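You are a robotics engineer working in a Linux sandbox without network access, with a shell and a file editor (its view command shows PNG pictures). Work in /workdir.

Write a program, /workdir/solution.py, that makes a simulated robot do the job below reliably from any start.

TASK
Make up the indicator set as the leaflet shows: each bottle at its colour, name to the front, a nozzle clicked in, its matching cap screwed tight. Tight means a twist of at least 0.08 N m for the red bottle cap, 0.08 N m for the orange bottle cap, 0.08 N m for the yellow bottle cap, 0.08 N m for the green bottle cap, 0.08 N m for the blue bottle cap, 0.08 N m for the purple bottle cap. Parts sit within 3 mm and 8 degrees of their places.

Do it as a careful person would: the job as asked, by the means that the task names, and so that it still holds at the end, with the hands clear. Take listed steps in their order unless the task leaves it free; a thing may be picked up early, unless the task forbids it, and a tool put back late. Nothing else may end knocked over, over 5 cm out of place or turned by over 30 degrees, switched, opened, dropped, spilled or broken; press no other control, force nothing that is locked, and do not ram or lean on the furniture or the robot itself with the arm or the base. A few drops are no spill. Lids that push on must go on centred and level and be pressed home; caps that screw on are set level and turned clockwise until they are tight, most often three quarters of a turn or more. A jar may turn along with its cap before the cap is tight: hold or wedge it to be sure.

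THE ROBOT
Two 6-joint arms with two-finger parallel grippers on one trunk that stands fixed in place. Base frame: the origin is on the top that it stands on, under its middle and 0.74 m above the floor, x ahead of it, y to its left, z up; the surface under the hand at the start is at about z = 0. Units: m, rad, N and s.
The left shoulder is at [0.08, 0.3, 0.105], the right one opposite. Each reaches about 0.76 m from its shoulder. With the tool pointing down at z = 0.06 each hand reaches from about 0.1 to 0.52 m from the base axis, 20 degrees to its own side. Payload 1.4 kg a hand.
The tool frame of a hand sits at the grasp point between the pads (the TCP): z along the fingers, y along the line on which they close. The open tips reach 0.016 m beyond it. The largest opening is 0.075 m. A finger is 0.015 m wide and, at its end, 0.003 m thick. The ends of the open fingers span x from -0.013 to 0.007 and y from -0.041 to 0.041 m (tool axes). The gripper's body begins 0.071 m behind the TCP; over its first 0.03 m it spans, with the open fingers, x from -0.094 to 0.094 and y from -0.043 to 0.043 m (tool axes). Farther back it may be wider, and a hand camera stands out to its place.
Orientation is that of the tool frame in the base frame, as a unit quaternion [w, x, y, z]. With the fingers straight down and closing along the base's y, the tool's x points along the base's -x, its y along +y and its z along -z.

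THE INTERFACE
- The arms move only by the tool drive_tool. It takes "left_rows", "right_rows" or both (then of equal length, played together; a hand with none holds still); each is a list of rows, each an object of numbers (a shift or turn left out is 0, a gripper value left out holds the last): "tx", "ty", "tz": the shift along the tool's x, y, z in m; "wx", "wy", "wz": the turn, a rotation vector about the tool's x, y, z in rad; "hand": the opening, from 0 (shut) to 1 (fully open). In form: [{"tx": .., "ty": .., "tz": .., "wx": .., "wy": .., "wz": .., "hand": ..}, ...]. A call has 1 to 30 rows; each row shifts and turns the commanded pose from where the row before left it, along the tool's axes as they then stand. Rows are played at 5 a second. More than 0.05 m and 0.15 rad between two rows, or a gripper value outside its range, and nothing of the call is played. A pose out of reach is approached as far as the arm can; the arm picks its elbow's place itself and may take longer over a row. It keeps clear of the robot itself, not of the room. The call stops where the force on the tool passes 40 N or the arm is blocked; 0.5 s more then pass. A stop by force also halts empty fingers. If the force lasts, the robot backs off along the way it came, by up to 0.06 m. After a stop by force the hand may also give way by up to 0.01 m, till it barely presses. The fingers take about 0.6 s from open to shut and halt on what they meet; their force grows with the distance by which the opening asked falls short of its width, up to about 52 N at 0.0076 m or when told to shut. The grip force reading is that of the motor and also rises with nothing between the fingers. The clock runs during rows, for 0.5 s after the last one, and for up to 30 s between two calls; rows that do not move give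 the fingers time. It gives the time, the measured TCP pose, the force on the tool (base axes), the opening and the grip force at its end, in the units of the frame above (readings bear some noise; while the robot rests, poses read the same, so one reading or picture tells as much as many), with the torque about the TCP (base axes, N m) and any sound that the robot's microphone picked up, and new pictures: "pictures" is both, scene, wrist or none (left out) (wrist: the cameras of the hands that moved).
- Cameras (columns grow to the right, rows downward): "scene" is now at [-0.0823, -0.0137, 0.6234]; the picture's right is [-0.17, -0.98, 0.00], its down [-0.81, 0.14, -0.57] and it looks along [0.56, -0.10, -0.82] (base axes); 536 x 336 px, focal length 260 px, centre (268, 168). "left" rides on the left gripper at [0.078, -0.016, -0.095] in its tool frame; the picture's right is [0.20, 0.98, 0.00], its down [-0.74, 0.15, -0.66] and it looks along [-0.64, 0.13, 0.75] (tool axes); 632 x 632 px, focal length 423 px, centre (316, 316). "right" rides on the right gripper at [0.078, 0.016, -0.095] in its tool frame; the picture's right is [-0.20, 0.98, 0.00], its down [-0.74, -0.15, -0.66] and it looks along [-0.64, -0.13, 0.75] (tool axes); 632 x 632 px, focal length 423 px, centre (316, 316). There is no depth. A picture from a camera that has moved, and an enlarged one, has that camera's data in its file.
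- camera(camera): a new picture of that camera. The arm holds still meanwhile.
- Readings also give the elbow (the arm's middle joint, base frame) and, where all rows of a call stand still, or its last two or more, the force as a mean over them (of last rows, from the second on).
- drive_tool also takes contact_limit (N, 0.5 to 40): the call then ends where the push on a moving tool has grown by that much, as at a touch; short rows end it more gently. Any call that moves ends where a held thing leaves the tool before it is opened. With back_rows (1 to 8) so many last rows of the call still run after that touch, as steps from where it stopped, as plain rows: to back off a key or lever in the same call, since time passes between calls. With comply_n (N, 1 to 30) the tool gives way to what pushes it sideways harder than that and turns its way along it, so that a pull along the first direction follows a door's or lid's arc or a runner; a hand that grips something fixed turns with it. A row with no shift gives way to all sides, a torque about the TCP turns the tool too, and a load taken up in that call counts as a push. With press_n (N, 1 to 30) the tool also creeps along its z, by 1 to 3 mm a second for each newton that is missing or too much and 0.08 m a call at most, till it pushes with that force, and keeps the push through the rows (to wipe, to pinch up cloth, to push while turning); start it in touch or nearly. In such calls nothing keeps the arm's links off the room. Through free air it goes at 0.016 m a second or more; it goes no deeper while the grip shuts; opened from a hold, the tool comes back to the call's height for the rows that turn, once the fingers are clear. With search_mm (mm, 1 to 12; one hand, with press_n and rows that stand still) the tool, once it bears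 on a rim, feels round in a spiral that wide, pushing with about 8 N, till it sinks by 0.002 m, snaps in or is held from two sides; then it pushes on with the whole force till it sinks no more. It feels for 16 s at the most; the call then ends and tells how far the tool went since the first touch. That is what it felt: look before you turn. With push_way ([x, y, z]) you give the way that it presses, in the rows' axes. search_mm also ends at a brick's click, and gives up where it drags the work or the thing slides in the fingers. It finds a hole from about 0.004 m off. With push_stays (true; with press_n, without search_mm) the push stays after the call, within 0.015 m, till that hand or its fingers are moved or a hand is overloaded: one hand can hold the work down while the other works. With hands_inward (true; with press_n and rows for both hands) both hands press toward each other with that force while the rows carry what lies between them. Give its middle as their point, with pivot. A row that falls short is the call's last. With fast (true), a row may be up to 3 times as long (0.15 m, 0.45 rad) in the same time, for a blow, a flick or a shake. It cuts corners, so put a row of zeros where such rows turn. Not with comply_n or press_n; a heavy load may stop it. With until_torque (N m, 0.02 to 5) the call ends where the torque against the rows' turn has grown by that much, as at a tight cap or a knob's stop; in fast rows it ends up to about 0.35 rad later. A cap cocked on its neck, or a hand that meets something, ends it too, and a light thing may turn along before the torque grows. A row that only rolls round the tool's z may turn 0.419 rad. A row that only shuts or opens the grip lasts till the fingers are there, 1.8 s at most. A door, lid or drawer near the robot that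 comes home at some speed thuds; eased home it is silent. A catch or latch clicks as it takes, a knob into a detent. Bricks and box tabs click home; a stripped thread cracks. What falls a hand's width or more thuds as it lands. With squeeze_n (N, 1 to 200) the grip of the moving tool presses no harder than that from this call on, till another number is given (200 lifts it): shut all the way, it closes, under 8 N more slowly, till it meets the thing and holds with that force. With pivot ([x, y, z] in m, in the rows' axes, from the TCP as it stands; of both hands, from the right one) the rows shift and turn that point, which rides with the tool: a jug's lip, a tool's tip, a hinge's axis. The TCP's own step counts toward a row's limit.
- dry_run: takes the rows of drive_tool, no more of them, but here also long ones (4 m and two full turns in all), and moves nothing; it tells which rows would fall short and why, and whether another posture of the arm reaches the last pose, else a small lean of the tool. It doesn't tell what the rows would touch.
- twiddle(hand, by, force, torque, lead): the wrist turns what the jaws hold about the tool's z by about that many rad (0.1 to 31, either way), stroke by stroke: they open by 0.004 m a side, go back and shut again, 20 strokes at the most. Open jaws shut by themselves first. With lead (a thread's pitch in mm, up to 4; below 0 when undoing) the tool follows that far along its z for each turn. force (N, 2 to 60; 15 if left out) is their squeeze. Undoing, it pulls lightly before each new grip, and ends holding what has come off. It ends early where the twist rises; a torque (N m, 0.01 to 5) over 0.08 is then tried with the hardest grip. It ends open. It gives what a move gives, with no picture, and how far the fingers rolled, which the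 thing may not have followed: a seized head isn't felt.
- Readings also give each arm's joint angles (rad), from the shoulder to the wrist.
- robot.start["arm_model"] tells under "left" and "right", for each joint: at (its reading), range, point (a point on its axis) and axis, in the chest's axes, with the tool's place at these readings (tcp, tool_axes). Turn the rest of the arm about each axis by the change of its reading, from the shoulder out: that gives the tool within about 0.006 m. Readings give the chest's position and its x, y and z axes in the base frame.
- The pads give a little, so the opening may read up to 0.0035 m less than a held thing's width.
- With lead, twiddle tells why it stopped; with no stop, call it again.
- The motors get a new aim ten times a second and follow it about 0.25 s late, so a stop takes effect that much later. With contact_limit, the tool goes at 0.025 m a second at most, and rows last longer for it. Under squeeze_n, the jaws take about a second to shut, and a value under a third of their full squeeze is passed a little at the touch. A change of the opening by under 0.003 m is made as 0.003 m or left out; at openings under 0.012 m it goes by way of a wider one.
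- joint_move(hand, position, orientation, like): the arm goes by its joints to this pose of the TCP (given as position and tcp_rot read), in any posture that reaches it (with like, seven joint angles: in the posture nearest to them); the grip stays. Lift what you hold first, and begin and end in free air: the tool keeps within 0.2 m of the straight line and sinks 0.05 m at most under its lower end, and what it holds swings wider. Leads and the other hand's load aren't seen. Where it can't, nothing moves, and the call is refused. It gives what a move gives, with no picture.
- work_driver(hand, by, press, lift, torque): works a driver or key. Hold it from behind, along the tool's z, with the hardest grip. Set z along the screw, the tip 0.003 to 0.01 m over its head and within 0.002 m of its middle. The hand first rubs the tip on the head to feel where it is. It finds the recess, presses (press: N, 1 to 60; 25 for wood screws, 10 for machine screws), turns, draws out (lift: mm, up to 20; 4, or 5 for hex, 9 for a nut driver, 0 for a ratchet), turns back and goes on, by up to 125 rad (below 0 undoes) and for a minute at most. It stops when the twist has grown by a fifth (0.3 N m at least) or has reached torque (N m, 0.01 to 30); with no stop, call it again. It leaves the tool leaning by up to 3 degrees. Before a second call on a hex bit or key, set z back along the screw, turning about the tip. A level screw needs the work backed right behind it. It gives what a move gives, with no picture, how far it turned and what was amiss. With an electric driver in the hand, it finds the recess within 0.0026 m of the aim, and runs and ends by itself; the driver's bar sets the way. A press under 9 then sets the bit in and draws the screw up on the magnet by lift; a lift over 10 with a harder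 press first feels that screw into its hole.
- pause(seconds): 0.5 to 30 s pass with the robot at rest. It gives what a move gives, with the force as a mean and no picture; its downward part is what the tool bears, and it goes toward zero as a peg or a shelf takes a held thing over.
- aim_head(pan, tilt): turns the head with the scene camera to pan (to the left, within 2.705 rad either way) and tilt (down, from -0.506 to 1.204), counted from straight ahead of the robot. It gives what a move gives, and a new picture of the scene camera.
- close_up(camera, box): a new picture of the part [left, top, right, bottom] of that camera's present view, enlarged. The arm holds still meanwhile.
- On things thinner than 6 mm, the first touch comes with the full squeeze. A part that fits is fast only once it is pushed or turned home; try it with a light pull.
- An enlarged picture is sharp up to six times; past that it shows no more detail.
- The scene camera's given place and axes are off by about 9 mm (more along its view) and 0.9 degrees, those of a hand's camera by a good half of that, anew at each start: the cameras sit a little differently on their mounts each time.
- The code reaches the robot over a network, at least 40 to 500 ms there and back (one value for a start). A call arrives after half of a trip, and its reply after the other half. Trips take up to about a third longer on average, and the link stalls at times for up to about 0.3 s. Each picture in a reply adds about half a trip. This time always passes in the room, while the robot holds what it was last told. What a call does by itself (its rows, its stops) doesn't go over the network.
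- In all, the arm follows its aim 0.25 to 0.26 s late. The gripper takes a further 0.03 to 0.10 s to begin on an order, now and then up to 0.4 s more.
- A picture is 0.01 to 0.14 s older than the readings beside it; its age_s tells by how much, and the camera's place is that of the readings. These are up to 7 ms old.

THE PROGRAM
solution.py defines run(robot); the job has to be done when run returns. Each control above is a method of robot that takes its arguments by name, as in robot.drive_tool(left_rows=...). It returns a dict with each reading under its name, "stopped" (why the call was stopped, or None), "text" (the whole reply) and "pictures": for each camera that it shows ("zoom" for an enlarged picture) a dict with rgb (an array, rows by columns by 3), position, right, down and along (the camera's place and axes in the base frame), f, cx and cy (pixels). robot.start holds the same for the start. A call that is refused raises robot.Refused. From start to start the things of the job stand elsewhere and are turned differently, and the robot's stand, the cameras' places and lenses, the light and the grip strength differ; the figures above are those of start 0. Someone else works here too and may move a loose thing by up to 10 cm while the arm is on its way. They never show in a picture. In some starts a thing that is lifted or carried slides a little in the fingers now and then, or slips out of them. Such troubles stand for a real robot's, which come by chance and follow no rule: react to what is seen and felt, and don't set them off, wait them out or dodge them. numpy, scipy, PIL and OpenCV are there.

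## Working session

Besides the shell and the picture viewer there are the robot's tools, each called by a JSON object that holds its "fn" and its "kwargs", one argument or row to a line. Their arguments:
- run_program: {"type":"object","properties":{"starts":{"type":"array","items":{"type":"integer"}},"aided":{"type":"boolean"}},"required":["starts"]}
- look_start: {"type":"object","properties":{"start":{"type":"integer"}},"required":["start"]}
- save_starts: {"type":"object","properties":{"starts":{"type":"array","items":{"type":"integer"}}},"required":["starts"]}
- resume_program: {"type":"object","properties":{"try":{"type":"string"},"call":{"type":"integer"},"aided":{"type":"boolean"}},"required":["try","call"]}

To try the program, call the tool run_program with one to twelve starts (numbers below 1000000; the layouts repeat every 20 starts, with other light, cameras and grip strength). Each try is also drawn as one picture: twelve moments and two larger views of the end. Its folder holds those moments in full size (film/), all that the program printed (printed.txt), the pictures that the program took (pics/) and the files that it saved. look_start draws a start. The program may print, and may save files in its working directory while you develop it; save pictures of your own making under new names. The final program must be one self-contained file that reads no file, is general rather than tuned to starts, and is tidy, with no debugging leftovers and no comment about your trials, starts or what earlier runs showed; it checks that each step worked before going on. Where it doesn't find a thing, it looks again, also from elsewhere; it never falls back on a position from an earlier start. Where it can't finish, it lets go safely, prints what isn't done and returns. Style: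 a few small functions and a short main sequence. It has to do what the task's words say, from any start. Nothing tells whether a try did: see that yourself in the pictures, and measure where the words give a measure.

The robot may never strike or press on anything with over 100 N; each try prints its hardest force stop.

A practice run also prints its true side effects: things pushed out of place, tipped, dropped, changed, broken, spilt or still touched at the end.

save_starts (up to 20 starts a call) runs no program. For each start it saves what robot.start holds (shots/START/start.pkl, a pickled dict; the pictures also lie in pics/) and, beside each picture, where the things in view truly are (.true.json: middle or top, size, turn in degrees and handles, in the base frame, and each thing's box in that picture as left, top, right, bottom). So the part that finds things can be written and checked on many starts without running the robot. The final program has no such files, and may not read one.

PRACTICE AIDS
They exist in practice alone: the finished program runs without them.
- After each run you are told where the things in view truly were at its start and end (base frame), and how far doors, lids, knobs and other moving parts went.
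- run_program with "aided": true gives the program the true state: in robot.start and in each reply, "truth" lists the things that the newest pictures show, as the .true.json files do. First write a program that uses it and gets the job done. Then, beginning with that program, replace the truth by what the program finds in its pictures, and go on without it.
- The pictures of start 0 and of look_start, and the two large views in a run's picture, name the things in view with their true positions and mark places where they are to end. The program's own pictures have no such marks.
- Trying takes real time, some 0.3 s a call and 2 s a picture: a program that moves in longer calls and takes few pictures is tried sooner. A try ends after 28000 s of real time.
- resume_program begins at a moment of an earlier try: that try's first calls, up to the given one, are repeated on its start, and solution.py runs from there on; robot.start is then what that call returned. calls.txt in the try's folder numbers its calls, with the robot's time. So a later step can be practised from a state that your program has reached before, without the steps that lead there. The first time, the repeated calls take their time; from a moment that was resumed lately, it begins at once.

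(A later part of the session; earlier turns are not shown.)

```bash
cd /workdir && cut -c1-420 runs/011_start5/log.txt | head -64
```

```text
[ 211    0.0    43]  release
[ 213  361.7    46]  range [(0, -34, 18, np.float64(0.2)), (15, -48, 18, np.float64(0.2)), (30, -61, 18, np.float64(0.2)), (45, -75, 19, np.float64(0.2)), (60, -90, 19, np.float64(0.2)), (75, -105, 13, np.float64(0.2)), (205, 108, 10, np.float64(0.3)), (220, 92, 19, np.float64(0.2)), (235, 77, 19, np.float64(0.2)), (250, 63, 18, np.float64(0.2)), (265, 49, 18, np.float64(0.2)), (280, 36, 18, np.float64(0.2)), (295, 2
[ 213  361.7    46]  a0 80.0 span 234.99999999999997
[ 214  365.6    49]  travel right 1 [ 0. -6. 92. 83.  0.  0.] [1.9 2.3 2.4 | -0.4 0.1 0.2] cpu 0.0
[ 215  368.6    52]  travel left 2 [ -29.   -2.  102.   81.   -2. -110.] [-0.5 1.0 1.7 | -0.2 -0.2 -0.1] cpu 0.0
[ 216  369.6    54]  calib left 27 jump [-0.7 -0.8 0.0 | -0.1 0.1 -0.0] resid [-0.5 -0.7 0.1 | -0.1 0.1 -0.0] sd [0.74 0.76 0.82 0.32 0.32 0.2 ]
[ 217  371.1    55]  settle 1 [-1.2 1.0 1.7 | -0.2 0.0 -0.0] -> [-1.3 -0.3 -0.3 | 0.1 0.3 -0.1]
[ 221  375.9    59]  settle 3 [1.0 -1.8 1.9 | -0.1 0.0 -0.0] -> [0.0 0.3 -0.6 | -0.1 -0.2 0.3]
[ 221  375.9    59]  SNAP round
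[ 222  378.1    61]  call drive_tool left {'squeeze_n': 15} tool (271.7,128.7,98.1 h-100 l179.8) w24.5 F [-0.6, -0.3, -0.7] g 9.7 stop: None {}
[ 223  379.6    65]  call drive_tool left {'press_n': 2, 'pictures': 'wrist'} tool (271.8,128.6,97.9 h-100 l179.9) w24.5 F [0.3, 1.0, 4.0] g 10.1 stop: None {}
[ 223  379.6    65]  gripped [0.2 1.5 -0.6 | -0.0 -0.1 0.1] cap ([0.281, 0.133, 0.094], 27.0, 0) bottle ([0.281, 0.133, 0.043], -90.0, 0)
[ 224  382.2    70]  call drive_tool left {'until_torque': 0.15, 'pictures': 'wrist'} tool (272.1,128.7,97.7 h-158 l179.3) w24.5 F [-0.4, -0.2, 2.8] g 9.6 stop: None {}
[ 224  382.2    70]  turned to 59 [1.2 0.9 -0.8 | -0.5 -0.5 1.2] [-0.4, -0.2, 2.8] [-0.02, 0.07, 0.04] cap ([0.279, 0.133, 0.094], -31.0, 1) bottle ([0.28, 0.133, 0.043], -91.0, 1) None
[ 225  384.8    76]  call drive_tool left {'until_torque': 0.15, 'pictures': 'wrist'} tool (271.6,126.8,97.5 h142 l179.5) w24.5 F [1.3, -1.1, 2.5] g 9.6 stop: None {}
[ 225  384.8    76]  turned to 117 [0.6 -2.0 -1.0 | -0.3 -0.4 -0.4] [1.3, -1.1, 2.5] [-0.03, 0.06, 0.02] cap ([0.279, 0.133, 0.094], -91.0, 1) bottle ([0.28, 0.133, 0.043], -92.0, 1) None
[ 226  387.4    82]  call drive_tool left {'until_torque': 0.15, 'pictures': 'wrist'} tool (271.8,127.2,97.4 h83 l179.3) w24.5 F [-1.5, 0.2, 3.0] g 9.9 stop: None {}
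[ 226  387.4    82]  turned to 176 [-0.2 -1.9 -1.1 | -0.6 0.5 0.1] [-1.5, 0.2, 3.0] [-0.04, 0.02, 0.07] cap ([0.28, 0.134, 0.093], -149.0, 1) bottle ([0.28, 0.133, 0.043], -92.0, 1) None
[ 227  390.0    88]  call drive_tool left {'until_torque': 0.15, 'pictures': 'wrist'} tool (272.0,128.1,97.0 h24 l179.8) w24.5 F [-0.3, -1.5, 4.7] g 9.8 stop: None {}
[ 227  390.0    88]  turned to 235 [-0.8 -0.5 -1.5 | 0.2 -0.0 -0.2] [-0.3, -1.5, 4.7] [-0.02, 0.03, 0.03] cap ([0.281, 0.133, 0.093], 152.0, 1) bottle ([0.28, 0.133, 0.043], -92.0, 1) None
[ 230  393.6    92]  settle 2 [-1.8 2.7 -3.0 | 1.2 0.1 -0.3] -> [0.8 0.5 -1.0 | 0.2 0.1 0.0]
[ 231  400.5    98]  back [1.7 -2.0 2.4 | -0.3 -0.6 -0.0]
[ 232  401.5    99]  settle 1 [1.7 -2.0 2.4 | -0.3 -0.6 -0.0] -> [-0.6 0.4 0.0 | -0.2 0.1 0.1]
[ 233  403.7   101]  call drive_tool left {'squeeze_n': 15} tool (271.0,127.4,96.8 h-100 l179.7) w23.9 F [1.4, 0.0, -0.2] g 15.2 stop: None {}
[ 234  405.2   105]  call drive_tool left {'press_n': 2, 'pictures': 'wrist'} tool (271.2,127.5,96.6 h-100 l179.8) w23.9 F [0.9, 0.2, 3.7] g 15.5 stop: None {}
[ 234  405.2   105]  gripped [-0.4 0.3 -0.4 | -0.2 0.1 0.1] cap ([0.28, 0.133, 0.093], 152.0, 0) bottle ([0.28, 0.133, 0.043], -92.0, 0)
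[ 235  407.8   111]  call drive_tool left {'until_torque': 0.15, 'pictures': 'wrist'} tool (270.3,128.4,96.0 h-158 l179.5) w23.9 F [-1.0, 0.6, 1.4] g 15.1 stop: None {}
[ 235  407.8   111]  turned to 59 [-0.5 0.7 -2.5 | -0.5 0.2 1.2] [-1.0, 0.6, 1.4] [0.07, 0.01, 0.06] cap ([0.28, 0.134, 0.092], 94.0, 1) bottle ([0.28, 0.133, 0.043], -92.0, 1) None
[ 236  410.4   117]  call drive_tool left {'until_torque': 0.15, 'pictures': 'wrist'} tool (271.0,128.4,95.9 h142 l179.8) w23.9 F [-0.4, 0.2, 2.4] g 15.1 stop: None {}
[ 236  410.4   117]  turned to 117 [-0.1 -0.4 -2.6 | -0.2 0.1 -0.2] [-0.4, 0.2, 2.4] [0.02, 0.03, 0.03] cap ([0.28, 0.134, 0.092], 34.0, 1) bottle ([0.28, 0.133, 0.043], -92.0, 1) None
[ 237  413.0   124]  call drive_tool left {'until_torque': 0.15, 'pictures': 'wrist'} tool (271.8,128.0,95.8 h83 l179.8) w23.9 F [-0.2, -0.9, 3.5] g 15.1 stop: None {}
[ 237  413.0   124]  turned to 176 [-0.1 -1.2 -2.7 | 0.1 -0.1 -0.1] [-0.2, -0.9, 3.5] [-0.06, 0.02, 0.03] cap ([0.28, 0.133, 0.091], -24.0, 0) bottle ([0.28, 0.133, 0.043], -92.0, 0) None
[ 238  415.7   130]  call drive_tool left {'until_torque': 0.15, 'pictures': 'wrist'} tool (272.9,128.4,95.6 h24 l179.8) w23.9 F [-0.3, -0.2, 4.2] g 15.3 stop: None {}
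[ 238  415.7   130]  turned to 235 [0.2 -0.2 -2.9 | 0.2 0.1 0.0] [-0.3, -0.2, 4.2] [-0.01, 0.02, 0.04] cap ([0.28, 0.133, 0.091], -83.0, 0) bottle ([0.28, 0.133, 0.043], -92.0, 0) None
[ 239  417.1   132]  settle 0 [-0.1 -0.3 -0.7 | 0.1 0.0 -0.4] -> [-0.1 -0.3 -0.7 | 0.1 0.0 -0.4]
[ 240  423.9   137]  back [1.6 0.9 -3.6 | 0.8 -0.0 -0.8]
[ 243  427.1   140]  settle 3 [1.6 0.9 -3.6 | 0.8 -0.0 -0.8] -> [-0.3 0.2 0.5 | -0.1 -0.0 0.1]
[ 244  429.3   143]  call drive_tool left {'squeeze_n': 15} tool (271.7,126.7,96.6 h-101 l179.8) w23.9 F [0.7, -1.0, -0.1] g 15.7 stop: None {}
[ 245  430.8   147]  call drive_tool left {'press_n': 2, 'pictures': 'wrist'} tool (271.7,126.7,96.4 h-101 l179.7) w23.9 F [0.3, 0.2, 4.2] g 15.8 stop: None {}
[ 245  430.8   147]  gripped [0.1 -0.5 1.1 | -0.3 0.0 -0.2] cap ([0.281, 0.133, 0.091], -83.0, 1) bottle ([0.28, 0.133, 0.043], -92.0, 1)
[ 246  433.4   154]  call drive_tool left {'until_torque': 0.15, 'pictures': 'wrist'} tool (270.8,127.8,95.7 h-158 l179.2) w23.9 F [0.4, -0.6, 2.5] g 16.1 stop: None {}
[ 246  433.4   154]  turned to 59 [-0.1 0.0 -2.8 | -0.8 0.0 1.3] [0.4, -0.6, 2.5] [0.0, 0.06, 0.02] cap ([0.28, 0.133, 0.09], -140.0, 0) bottle ([0.28, 0.133, 0.043], -92.0, 0) None
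[ 247  436.0   160]  call drive_tool left {'until_torque': 0.15, 'pictures': 'wrist'} tool (270.8,128.1,95.6 h142 l179.7) w23.9 F [-0.7, -1.0, 2.1] g 15.6 stop: None {}
[ 247  436.0   160]  turned to 117 [-0.2 -0.6 -2.9 | -0.2 -0.1 -0.4] [-0.7, -1.0, 2.1] [-0.08, 0.05, 0.04] cap ([0.279, 0.133, 0.09], 159.0, 1) bottle ([0.28, 0.133, 0.043], -92.0, 1) None
[ 248  438.6   167]  call drive_tool left {'until_torque': 0.15, 'pictures': 'wrist'} tool (272.6,128.4,95.5 h83 l179.7) w23.9 F [0.0, -2.2, 5.6] g 15.4 stop: None {}
[ 248  438.6   167]  turned to 176 [0.7 -0.7 -3.0 | -0.1 0.3 0.1] [0.0, -2.2, 5.6] [0.0, 0.09, 0.06] cap ([0.28, 0.133, 0.089], 101.0, 0) bottle ([0.28, 0.133, 0.043], -92.0, 0) None
[ 249  441.2   176]  call drive_tool left {'until_torque': 0.15, 'pictures': 'wrist'} tool (272.9,128.3,95.3 h25 l179.6) w23.9 F [-0.7, -0.5, 3.9] g 15.3 stop: None {}
[ 249  441.2   176]  turned to 235 [0.2 -0.3 -3.2 | 0.3 -0.3 0.1] [-0.7, -0.5, 3.9] [-0.03, 0.08, 0.07] cap ([0.28, 0.133, 0.089], 42.0, 0) bottle ([0.28, 0.133, 0.043], -92.0, 0) None
[ 252  444.6   180]  settle 2 [-1.3 2.3 -4.1 | 1.1 0.0 -0.1] -> [0.3 -0.1 -0.9 | 0.1 -0.1 -0.3]
[ 253  451.5   187]  back [2.4 -1.8 1.7 | -0.5 -0.0 0.1]
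[ 256  454.6   190]  settle 3 [2.4 -1.8 1.7 | -0.5 -0.0 0.1] -> [0.2 0.7 0.3 | -0.0 -0.1 0.1]
[ 257  456.8   193]  call drive_tool left {'squeeze_n': 15} tool (272.1,127.3,95.4 h-100 l179.8) w24.2 F [0.2, 0.3, -0.4] g 15.5 stop: None {}
[ 258  458.3   197]  call drive_tool left {'press_n': 2, 'pictures': 'wrist'} tool (272.1,127.1,95.0 h-100 l179.8) w24.2 F [0.5, 0.0, 4.5] g 15.3 stop: None {}
[ 258  458.3   197]  gripped [0.5 -0.1 0.1 | 0.2 -0.0 0.2] cap ([0.281, 0.133, 0.089], 43.0, 1) bottle ([0.28, 0.133, 0.043], -92.0, 1)
[ 259  460.5   203]  call drive_tool left {'until_torque': 0.15, 'pictures': 'wrist'} tool (270.5,126.5,95.0 h-120 l179.7) w24.2 F [0.8, 0.1, -0.4] g 15.5 stop: stopped in row 4 (left hand): the torque grew by the amount asked; the commanded pose is now the measured one {'stopped in row 4 (left hand)': 'the torque grew by the amount asked; the commanded pose is now the measured one'}
[ 259  460.5   203]  turned to 59 [-0.4 -1.3 -3.5 | -0.2 -0.3 39.2] [0.8, 0.1, -0.4] [-0.03, 0.01, 0.0] cap ([0.28, 0.133, 0.089], 25.0, 0) bottle ([0.28, 0.133, 0.043], -92.0, 0) None
[ 259  460.5   203]  SNAP tight
[ 259  460.5   203]  END
```

```bash
cd /workdir && cat dev/det.py && python3 - <<'E'
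import pickle,numpy as np
Ls=pickle.load(open('dev/layouts.pkl','rb'))
print(type(Ls))
for n in (0,2,5,10):
    for t in Ls[n]:
        if t.get('tilt',0)>45 or 'block' in t['name'] or 'leaf' in t['name']: print(n,{k:v for k,v in t.items() if k!='box'})
import glob
for d in sorted(glob.glob('runs/01[567]*')):
    st,rs=pickle.load(open(d+'/replies.pkl','rb'))
    F=np.array([r[3][s+'_ft_force'] for r in rs if 'left_ft_force' in r[3] for s in ('left','right')]);T=np.array([r[3][s+'_ft_torque'] for r in rs if 'left_ft_force' in r[3] for s in ('left','right')])
    print(d[5:],abs(F).max(0),abs(T).max(0),end=' ; ')
E
```

```text
"""det.py [layouts]: the detector on the zoomed scene pictures of each layout."""
exec(open('/workdir/dev/lib.py').read())
LAY=pickle.load(open('/workdir/dev/layouts.pkl','rb'))
def fresh(n):
    vs=load_views(os.path.basename(layout_run(n))+'/')
    zs=[v for v in vs.values() if v.rec['cam']=='zoom'][:6]
    return bench_at(zs[0]),zs,vs
def name(t): return {'bottle':f'{t.colour} dropper bottle','cap':f'{t.colour} bottle cap','nozzle':'dropper nozzle','block':'nozzle block'}[t.kind]
def compare(b,n):
    found=[t for t in [b.block]+b.parts if t.pose is not None]
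    near=lambda t,off:min((x for x in LAY[n] if x['name']==name(t)),key=lambda x:np.linalg.norm(x['centre'][:2]-t.middle()[:2]-off),default=None)
    off=np.median([near(t,0)['centre'][:2]-t.middle()[:2] for t in found if near(t,0)],0); bad=[];errs=[];hit=[]
    for t in found:
        x=near(t,off)
        if x is None: continue
        e=np.linalg.norm(x['centre'][:2]-t.middle()[:2]-off); errs.append(e)
        if e>0.014 or (t.kind!='block' and (x['tilt']>45)==standing(t.pose)): bad.append(f"{t}@{(t.middle()*1e3).round().astype(int)}{'' if standing(t.pose) else 'lying'} e{e*1e3:.0f}")
        else: hit.append(id(x))
    miss=[x for x in LAY[n] if id(x) not in hit and any(k in x['name'] for k in('dropper','cap','block'))]
    return off,bad,miss,errs
if __name__=='__main__':
  tiles=[]
  for n in map(int,sys.argv[1:] or range(20)):
    b,zs,vs=fresh(n); t0=time.time()
    for v in zs: b.observe(v)
    off,bad,miss,errs=compare(b,n); m=[]
    for x in miss:
        p=np.array(x['centre'])-[*off,0]
        for v in zs:
            uv=v.project(p[None])
            if sample(v.open,uv)>0.99 and (uv>12).all() and (uv<np.array(v.open.shape[::-1])-12).all():
                k=0.055*v.pixels_per_m(shift(*p)); im=cv2.warpAffine(v.rgb.astype('u1'),np.array([[80/k,0,80-80/k*uv[0,0]],[0,80/k,80-80/k*uv[0,1]]]),(160,160),flags=cv2.INTER_CUBIC)
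                cv2.putText(im,f"{n} {x['name'][:3]} {x['name'].split()[-1]}",(2,154),0,0.4,(255,255,255),1); tiles.append(im); m.append(x['name'].replace('dropper ','').replace('bottle cap','cap')); break
    print(n,'med %.1f'%(np.median(errs)*1e3),'false',bad,'missed',m,'hidden',len(miss)-len(m),'%.0fs'%(time.time()-t0),flush=True)
  if tiles: mont(tiles,8,160)
<class 'dict'>
0 {'name': 'purple bottle cap', 'centre': [0.369, -0.417, 0.013], 'size': [0.025, 0.025, 0.04], 'yaw': 86.0, 'tilt': 90, 'foot_top_z': [0.0, 0.025]}
0 {'name': 'leaflet', 'centre': [0.516, -0.205, 0.133], 'size': [0.42, 0.193, 0.265], 'yaw': -93.0, 'tilt': 0, 'foot_top_z': [0.0, 0.265]}
0 {'name': 'nozzle block', 'centre': [0.33, -0.21, 0.008], 'size': [0.27, 0.04, 0.016], 'yaw': -93.0, 'tilt': 0, 'foot_top_z': [0.0, 0.016]}
0 {'name': 'green bottle cap', 'centre': [0.317, -0.505, 0.013], 'size': [0.025, 0.025, 0.04], 'yaw': -24.0, 'tilt': 90, 'foot_top_z': [0.0, 0.025]}
2 {'name': 'dropper nozzle', 'centre': [0.329, -0.169, 0.008], 'size': [0.015, 0.015, 0.031], 'yaw': -33.0, 'tilt': 90, 'foot_top_z': [0.0, 0.015]}
2 {'name': 'leaflet', 'centre': [0.551, -0.07, 0.133], 'size': [0.42, 0.193, 0.265], 'yaw': -93.0, 'tilt': 0, 'foot_top_z': [0.0, 0.265]}
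2 {'name': 'nozzle block', 'centre': [0.361, -0.029, 0.008], 'size': [0.27, 0.04, 0.016], 'yaw': -98.0, 'tilt': 0, 'foot_top_z': [0.0, 0.016]}
2 {'name': 'red bottle cap', 'centre': [0.194, -0.452, 0.013], 'size': [0.025, 0.025, 0.04], 'yaw': -19.0, 'tilt': 90, 'foot_top_z': [0.0, 0.025]}
5 {'name': 'orange bottle cap', 'centre': [0.496, -0.278, 0.013], 'size': [0.025, 0.025, 0.04], 'yaw': -120.0, 'tilt': 90, 'foot_top_z': [0.0, 0.025]}
5 {'name': 'dropper nozzle', 'centre': [0.41, -0.168, 0.007], 'size': [0.015, 0.015, 0.031], 'yaw': -123.0, 'tilt': 90, 'foot_top_z': [-0.003, 0.018]}
5 {'name': 'purple bottle cap', 'centre': [0.353, -0.251, 0.013], 'size': [0.025, 0.025, 0.04], 'yaw': 97.0, 'tilt': 90, 'foot_top_z': [0.0, 0.025]}
5 {'name': 'nozzle block', 'centre': [0.417, -0.017, 0.008], 'size': [0.27, 0.04, 0.016], 'yaw': -89.0, 'tilt': 0, 'foot_top_z': [0.0, 0.016]}
5 {'name': 'leaflet', 'centre': [0.584, 0.053, 0.133], 'size': [0.42, 0.193, 0.265], 'yaw': -99.0, 'tilt': 0, 'foot_top_z': [0.0, 0.265]}
10 {'name': 'dropper nozzle', 'centre': [0.377, 0.081, 0.008], 'size': [0.015, 0.015, 0.031], 'yaw': -35.0, 'tilt': 90, 'foot_top_z': [0.0, 0.015]}
10 {'name': 'green bottle cap', 'centre': [0.418, -0.382, 0.013], 'size': [0.025, 0.025, 0.04], 'yaw': 140.0, 'tilt': 90, 'foot_top_z': [0.0, 0.025]}
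10 {'name': 'blue bottle cap', 'centre': [0.155, -0.451, 0.013], 'size': [0.025, 0.025, 0.04], 'yaw': 118.0, 'tilt': 90, 'foot_top_z': [0.0, 0.025]}
10 {'name': 'dropper nozzle', 'centre': [0.344, -0.261, 0.008], 'size': [0.015, 0.015, 0.031], 'yaw': -171.0, 'tilt': 90, 'foot_top_z': [0.0, 0.015]}
10 {'name': 'leaflet', 'centre': [0.519, -0.004, 0.133], 'size': [0.42, 0.193, 0.265], 'yaw': -93.0, 'tilt': 0, 'foot_top_z': [0.0, 0.265]}
10 {'name': 'nozzle block', 'centre': [0.325, -0.057, 0.008], 'size': [0.27, 0.04, 0.016], 'yaw': -107.0, 'tilt': 0, 'foot_top_z': [0.0, 0.016]}
015_start0 [1.6 1.1 2. ] [0.05 0.04 0.05] ; 015_start1 [1.6 0.8 2.2] [0.04 0.05 0.07] ; 015_start2 [2.4 1.  1.9] [0.04 0.07 0.04] ; 015_start3 [1.2 1.4 1.8] [0.06 0.04 0.03] ; 016_start10 [1.  1.4 2.2] [0.04 0.06 0.04] ; 016_start11 [1.3 1.5 1.8] [0.05 0.05 0.04] ; 016_start4 [2.  1.1 1.1] [0.06 0.05 0.04] ; 016_start5 [1.4 1.1 1.4] [0.04 0.04 0.04] ; 016_start6 [1.8 1.1 1.8] [0.05 0.06 0.05] ; 016_start7 [1.7 1.1 1.8] [0.05 0.1  0.05] ; 016_start8 [2.2 1.1 1.3] [0.03 0.04 0.05] ; 016_start9 [1.5 0.9 2.1] [0.04 0.04 0.05] ; 017_start12 [1.5 1.2 1.6] [0.05 0.04 0.05] ; 017_start13 [1.5 1.1 1.4] [0.04 0.05 0.05] ; 017_start14 [2.  0.9 1.5] [0.03 0.05 0.04] ; 017_start15 [1.7 1.5 2.6] [0.03 0.05 0.06] ; 017_start16 [1.4 1.1 1.4] [0.06 0.04 0.05] ; 017_start17 [1.5 1.3 1.2] [0.04 0.05 0.04] ; 017_start18 [2.2 1.5 1.4] [0.03 0.06 0.04] ; 017_start19 [1.7 0.9 1.7] [0.05 0.07 0.06] ; 
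```

```bash
cd /workdir && for r in 012 013 014; do echo == $r; grep -v "call drive" runs/${r}_start5/log.txt | cut -c1-250 | head -24; done; tail -n 22 dev/exp7.py; grep -h -o "'heard': [^}]*" runs/*/log.txt | sort | uniq -c
```

```text
== 012
[ 261  463.3   154]  cmd 6 is 4.4 [-0.64, 0.69, 0.1] [-0.01, 0.05, 0.2] g 15.8 0.0242 cap ([0.28, 0.133, 0.089], 24.0, 0) bottle ([0.28, 0.133, 0.043], -93.0, 0) None None
[ 262  465.1   157]  cmd 12 is 10.3 [-0.5, 1.13, 0.26] [0.0, 0.05, 0.16] g 15.6 0.0242 cap ([0.279, 0.133, 0.089], 24.0, 1) bottle ([0.28, 0.133, 0.043], -93.0, 1) None None
[ 263  466.9   161]  cmd 18 is 16.4 [0.0, 0.29, 0.21] [0.04, 0.02, 0.09] g 14.5 0.0239 cap ([0.279, 0.133, 0.089], 24.0, 1) bottle ([0.28, 0.133, 0.043], -92.0, 1) None None
[ 264  468.8   166]  cmd 24 is 21.8 [-0.41, 0.05, 0.29] [0.05, 0.04, 0.25] g 13.2 0.0236 cap ([0.279, 0.133, 0.089], 24.0, 1) bottle ([0.28, 0.133, 0.043], -93.0, 1) None None
[ 265  470.6   170]  cmd 30 is 27.5 [-0.5, 0.93, -0.15] [0.01, 0.03, 0.21] g 14.1 0.0239 cap ([0.279, 0.133, 0.089], 24.0, 1) bottle ([0.28, 0.133, 0.043], -93.0, 1) None None
[ 266  472.4   174]  cmd 36 is 33.8 [-1.33, 0.84, 0.06] [0.04, 0.04, 0.2] g 15.7 0.0242 cap ([0.28, 0.133, 0.089], 24.0, 0) bottle ([0.28, 0.133, 0.043], -93.0, 0) None None
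[ 267  474.2   178]  cmd 42 is 40.0 [-0.61, 0.25, 0.22] [0.02, 0.03, 0.15] g 15.8 0.0242 cap ([0.28, 0.133, 0.089], 24.0, 0) bottle ([0.28, 0.133, 0.043], -93.0, 0) None None
[ 269  477.6   184]  cmd 48 is 46.2 [-0.22, 0.26, 0.69] [0.05, 0.03, 0.21] g 26.2 0.0236 cap ([0.279, 0.133, 0.089], 24.0, 1) bottle ([0.28, 0.133, 0.043], -93.0, 0) None None
[ 270  479.4   188]  cmd 54 is 50.9 [-0.36, 0.46, 0.37] [0.06, 0.02, 0.38] g 25.8 0.0236 cap ([0.279, 0.134, 0.089], 23.0, 1) bottle ([0.28, 0.133, 0.043], -93.0, 1) None None
[ 271  481.2   192]  cmd 60 is 56.3 [-0.22, 0.21, 0.74] [0.06, 0.04, 0.51] g 25.5 0.0236 cap ([0.279, 0.133, 0.089], 23.0, 1) bottle ([0.28, 0.133, 0.043], -93.0, 1) None None
[ 272  483.1   196]  cmd 66 is 63.2 [-0.39, 0.32, 0.81] [0.04, 0.03, 0.35] g 28.2 0.0239 cap ([0.28, 0.134, 0.089], 23.0, 1) bottle ([0.28, 0.133, 0.043], -93.0, 1) None None
[ 273  484.8   200]  cmd 72 is 69.2 [-0.68, 0.3, 0.28] [0.06, 0.06, 0.31] g 27.9 0.0239 cap ([0.28, 0.134, 0.089], 24.0, 1) bottle ([0.28, 0.133, 0.043], -93.0, 1) None None
[ 275  488.2   205]  cmd 78 is 75.5 [-0.56, 0.05, 1.09] [0.07, -0.02, 0.21] g 31.0 0.0236 cap ([0.28, 0.134, 0.089], 24.0, 1) bottle ([0.28, 0.133, 0.043], -93.0, 0) None None
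[ 276  490.0   209]  cmd 84 is 81.1 [-0.14, -0.25, 0.9] [0.02, 0.02, 0.33] g 31.2 0.0236 cap ([0.28, 0.134, 0.089], 23.0, 1) bottle ([0.28, 0.133, 0.043], -93.0, 1) None None
[ 277  491.8   214]  cmd 90 is 86.2 [-0.44, -0.11, 0.38] [0.03, 0.04, 0.47] g 30.6 0.0236 cap ([0.28, 0.134, 0.089], 23.0, 1) bottle ([0.28, 0.133, 0.043], -93.0, 1) None None
[ 278  493.6   218]  cmd 96 is 92.3 [0.01, -0.42, 0.65] [0.02, -0.03, 0.43] g 32.1 0.0239 cap ([0.28, 0.134, 0.089], 23.0, 1) bottle ([0.28, 0.133, 0.043], -93.0, 1) None None
[ 279  495.4   222]  cmd 102 is 99.0 [-0.31, -0.21, 0.48] [0.01, -0.02, 0.31] g 33.0 0.0239 cap ([0.28, 0.134, 0.089], 23.0, 1) bottle ([0.28, 0.133, 0.043], -93.0, 0) None None
[ 281  498.8   228]  cmd 108 is 104.5 [-0.2, -0.22, 1.25] [0.02, -0.03, 0.38] g 53.1 0.0236 cap ([0.28, 0.134, 0.089], 23.0, 0) bottle ([0.28, 0.133, 0.043], -93.0, 0) None None
[ 282  500.6   232]  cmd 114 is 110.5 [0.07, -0.71, 1.52] [0.03, -0.02, 0.35] g 50.7 0.0232 cap ([0.28, 0.134, 0.089], 23.0, 1) bottle ([0.28, 0.133, 0.043], -93.0, 0) None None
[ 283  502.4   236]  cmd 120 is 115.0 [0.21, -0.65, 1.88] [0.06, 0.02, 0.6] g 50.9 0.0232 cap ([0.28, 0.134, 0.089], 23.0, 1) bottle ([0.28, 0.133, 0.043], -93.0, 1) None None
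[ 284  504.2   240]  cmd 126 is 120.8 [0.8, -1.35, 2.26] [0.03, 0.05, 0.72] g 53.4 0.0236 cap ([0.28, 0.134, 0.089], 23.0, 0) bottle ([0.28, 0.133, 0.043], -93.0, 0) None None
[ 285  506.0   244]  cmd 132 is 127.1 [0.24, -0.88, 1.77] [-0.01, 0.0, 0.61] g 53.9 0.0239 cap ([0.28, 0.134, 0.089], 23.0, 0) bottle ([0.28, 0.133, 0.043], -93.0, 0) None None
[ 285  506.0   244]  END
== 013
[ 261  463.4     9]  cmd -1 is -1.3 [-0.02, -0.01, -0.01]  None None
[ 262  464.7    11]  cmd -3 is -2.7 [0.03, -0.02, -0.02]  None None
[ 263  465.9    13]  cmd -4 is -4.0 [-0.02, -0.05, -0.03]  None None
[ 264  467.2    16]  cmd -6 is -5.1 [0.0, 0.03, -0.16] cap ([0.28, 0.133, 0.089], 30.0, 0) bottle ([0.28, 0.133, 0.043], -87.0, 0) None None
[ 265  468.6    19]  cmd -7 is -6.6 [-0.04, -0.01, -0.15]  None None
[ 266  469.8    22]  cmd -9 is -8.2 [-0.03, -0.02, -0.13]  None None
[ 267  471.1    24]  cmd -10 is -9.7 [-0.02, 0.04, -0.13]  None None
[ 268  472.3    27]  cmd -12 is -11.1 [0.0, 0.01, -0.16] cap ([0.28, 0.133, 0.089], 35.0, 0) bottle ([0.28, 0.133, 0.043], -87.0, 0) None None
[ 269  473.7    30]  cmd -13 is -12.8 [-0.05, 0.02, -0.15]  None None
[ 270  475.0    32]  cmd -15 is -14.0 [0.02, -0.01, -0.13]  None None
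[ 271  476.2    34]  cmd -16 is -15.9 [-0.04, -0.01, -0.15]  None None
[ 272  477.4    38]  cmd -18 is -17.1 [-0.01, -0.05, -0.12] cap ([0.28, 0.133, 0.089], 41.0, 0) bottle ([0.28, 0.133, 0.043], -87.0, 0) None None
[ 273  480.7    45]  retight 0.9 [-0.04, -0.04, -0.03] cap ([0.28, 0.133, 0.089], 24.0, 0) bottle ([0.28, 0.133, 0.043], -92.0, 0) stopped in row 7 (left hand): the torque grew by the amount asked; the commanded pose is now the measured one
[ 274  482.1    47]  cmd -1 is 0.0 [0.01, -0.02, -0.01]  None None
[ 275  483.3    49]  cmd -2 is -1.7 [-0.03, 0.03, 0.0]  None None
[ 276  484.5    52]  cmd -4 is -2.9 [0.0, 0.01, 0.01]  None None
[ 277  485.8    55]  cmd -5 is -4.0 [-0.05, -0.03, -0.12] cap ([0.28, 0.132, 0.089], 29.0, 1) bottle ([0.28, 0.133, 0.043], -87.0, 0) None None
[ 278  487.2    58]  cmd -7 is -5.3 [-0.06, 0.02, -0.11]  None None
[ 279  488.5    61]  cmd -8 is -6.8 [0.01, 0.02, -0.19]  None None
[ 280  489.7    64]  cmd -10 is -8.5 [-0.02, 0.05, -0.13]  None None
[ 281  490.9    67]  cmd -11 is -10.0 [-0.03, 0.0, -0.17] cap ([0.28, 0.132, 0.089], 35.0, 1) bottle ([0.28, 0.133, 0.043], -87.0, 1) None None
[ 282  492.4    70]  cmd -13 is -11.2 [-0.01, 0.0, -0.15]  None None
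[ 283  493.6    71]  cmd -14 is -12.9 [-0.01, 0.01, -0.12]  None None
[ 284  494.9    74]  cmd -16 is -14.5 [-0.02, 0.03, -0.13]  None None
== 014
[ 172    0.0    31]  line_up
[ 173  291.0    33]   settle 1 [-3.1 -0.1 0.0 | -0.0 -0.0 -0.0] -> [-2.1 0.2 -0.1 | -0.0 -0.0 0.1]
[ 177  295.2    40]   settle 3 [0.2 0.8 -0.3 | -0.0 -0.0 0.2] -> [0.6 -0.2 0.1 | 0.1 0.1 0.0]
[ 178  296.6    43]  foot [0.3 0.5 9.7 | 0.0 0.6 0.1] [('red droppe', [0.28, 0.133, 0.043], -90.0, 0), ('dropper no', [0.28, 0.133, 0.095], -150.0, 0)]
[ 179  303.1    54]  foot [-1.3 0.9 3.4 | -0.8 -0.4 0.0] heard: snap | stopped in row 2 (left hand): it sank and bears again, or is held from two sides; the commanded pose is now the measured one [('red droppe', [0.279, 0.134, 0.043], -90.0, 1), ('dr
[ 180  304.9    56]  foot [-0.9 0.8 3.2 | -0.8 -0.5 0.0] , tilt: [0.075, 0.925]
[ 181  306.5    59]  foot [-0.8 0.7 3.2 | -0.8 -0.5 0.0] , tilt: [0.075, 0.925]
[ 181  306.5    59]  release
[ 184  310.2    64]  [('red droppe', [0.28, 0.133, 0.043], -90.0, 0), ('dropper no', [0.279, 0.133, 0.088], -150.0, 1)]
[ 184  310.2    64]  END
    for t in bench.parts:
        if t.pose is None: t.given_up = True
def tail(r): return r['text'].split('head pan')[-1].split('\n', 1)[-1].replace('\n', ' | ')
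def TR(r, *names): L('truth', [{k: v for k, v in t.items() if k != 'box'} for t in r.get('truth', []) if any(n in t['name'] for n in names)])
def experiment(robot):
    bench = restore(robot, '/workdir/runs/011_start5/snap_tight.pkl'); simple(bench)
    arm = bench.arms[0]; s = arm.side
    C = shift(*at(arm.tool @ shift(-0.001, 0, 0.009)))
    T0 = arm.tool
    pose = lambda a: C @ turn(2, -a) @ inv(C) @ T0
    def tr(r):
        t = {t['name']: t for t in r.get('truth', [])}; c, b = t.get('red bottle cap'), t.get('red dropper bottle')
        return f"cap {c and (c['centre'], c['yaw'], c['tilt'])} bottle {b and (b['centre'], b['yaw'], b['tilt'])}"
    def step(a, b):
        A, B = arm.reading_for(pose(a)), arm.reading_for(pose(b))
        r = arm.drive([arm.reading @ inv(A) @ B] * 4, pictures='wrist')
        L('cmd', round(b / DEG), 'is', round(-untwist(arm.tool @ inv(T0))[5] / DEG, 1), r[s + '_mean force'], r[s + '_ft_torque'], 'g', r[s + '_grip_force'], r[s + '_gripper_width'], tr(r), r.get('heard'), r['stopped'])
    a = 0
    for squeeze, n in ((15, 7), (25, 5), (40, 5), (200, 5)):
        arm.rest(opening=0, squeeze_n=squeeze)
        for _ in range(n):
            step(a, a + 6 * DEG); a += 6 * DEG
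      1 'heard': 'snap'
      1 'heard': 'snap', 'stopped in row 2 (left hand)': 'it sank and bears again, or is held from two sides; the commanded pose is now the measured one'
```

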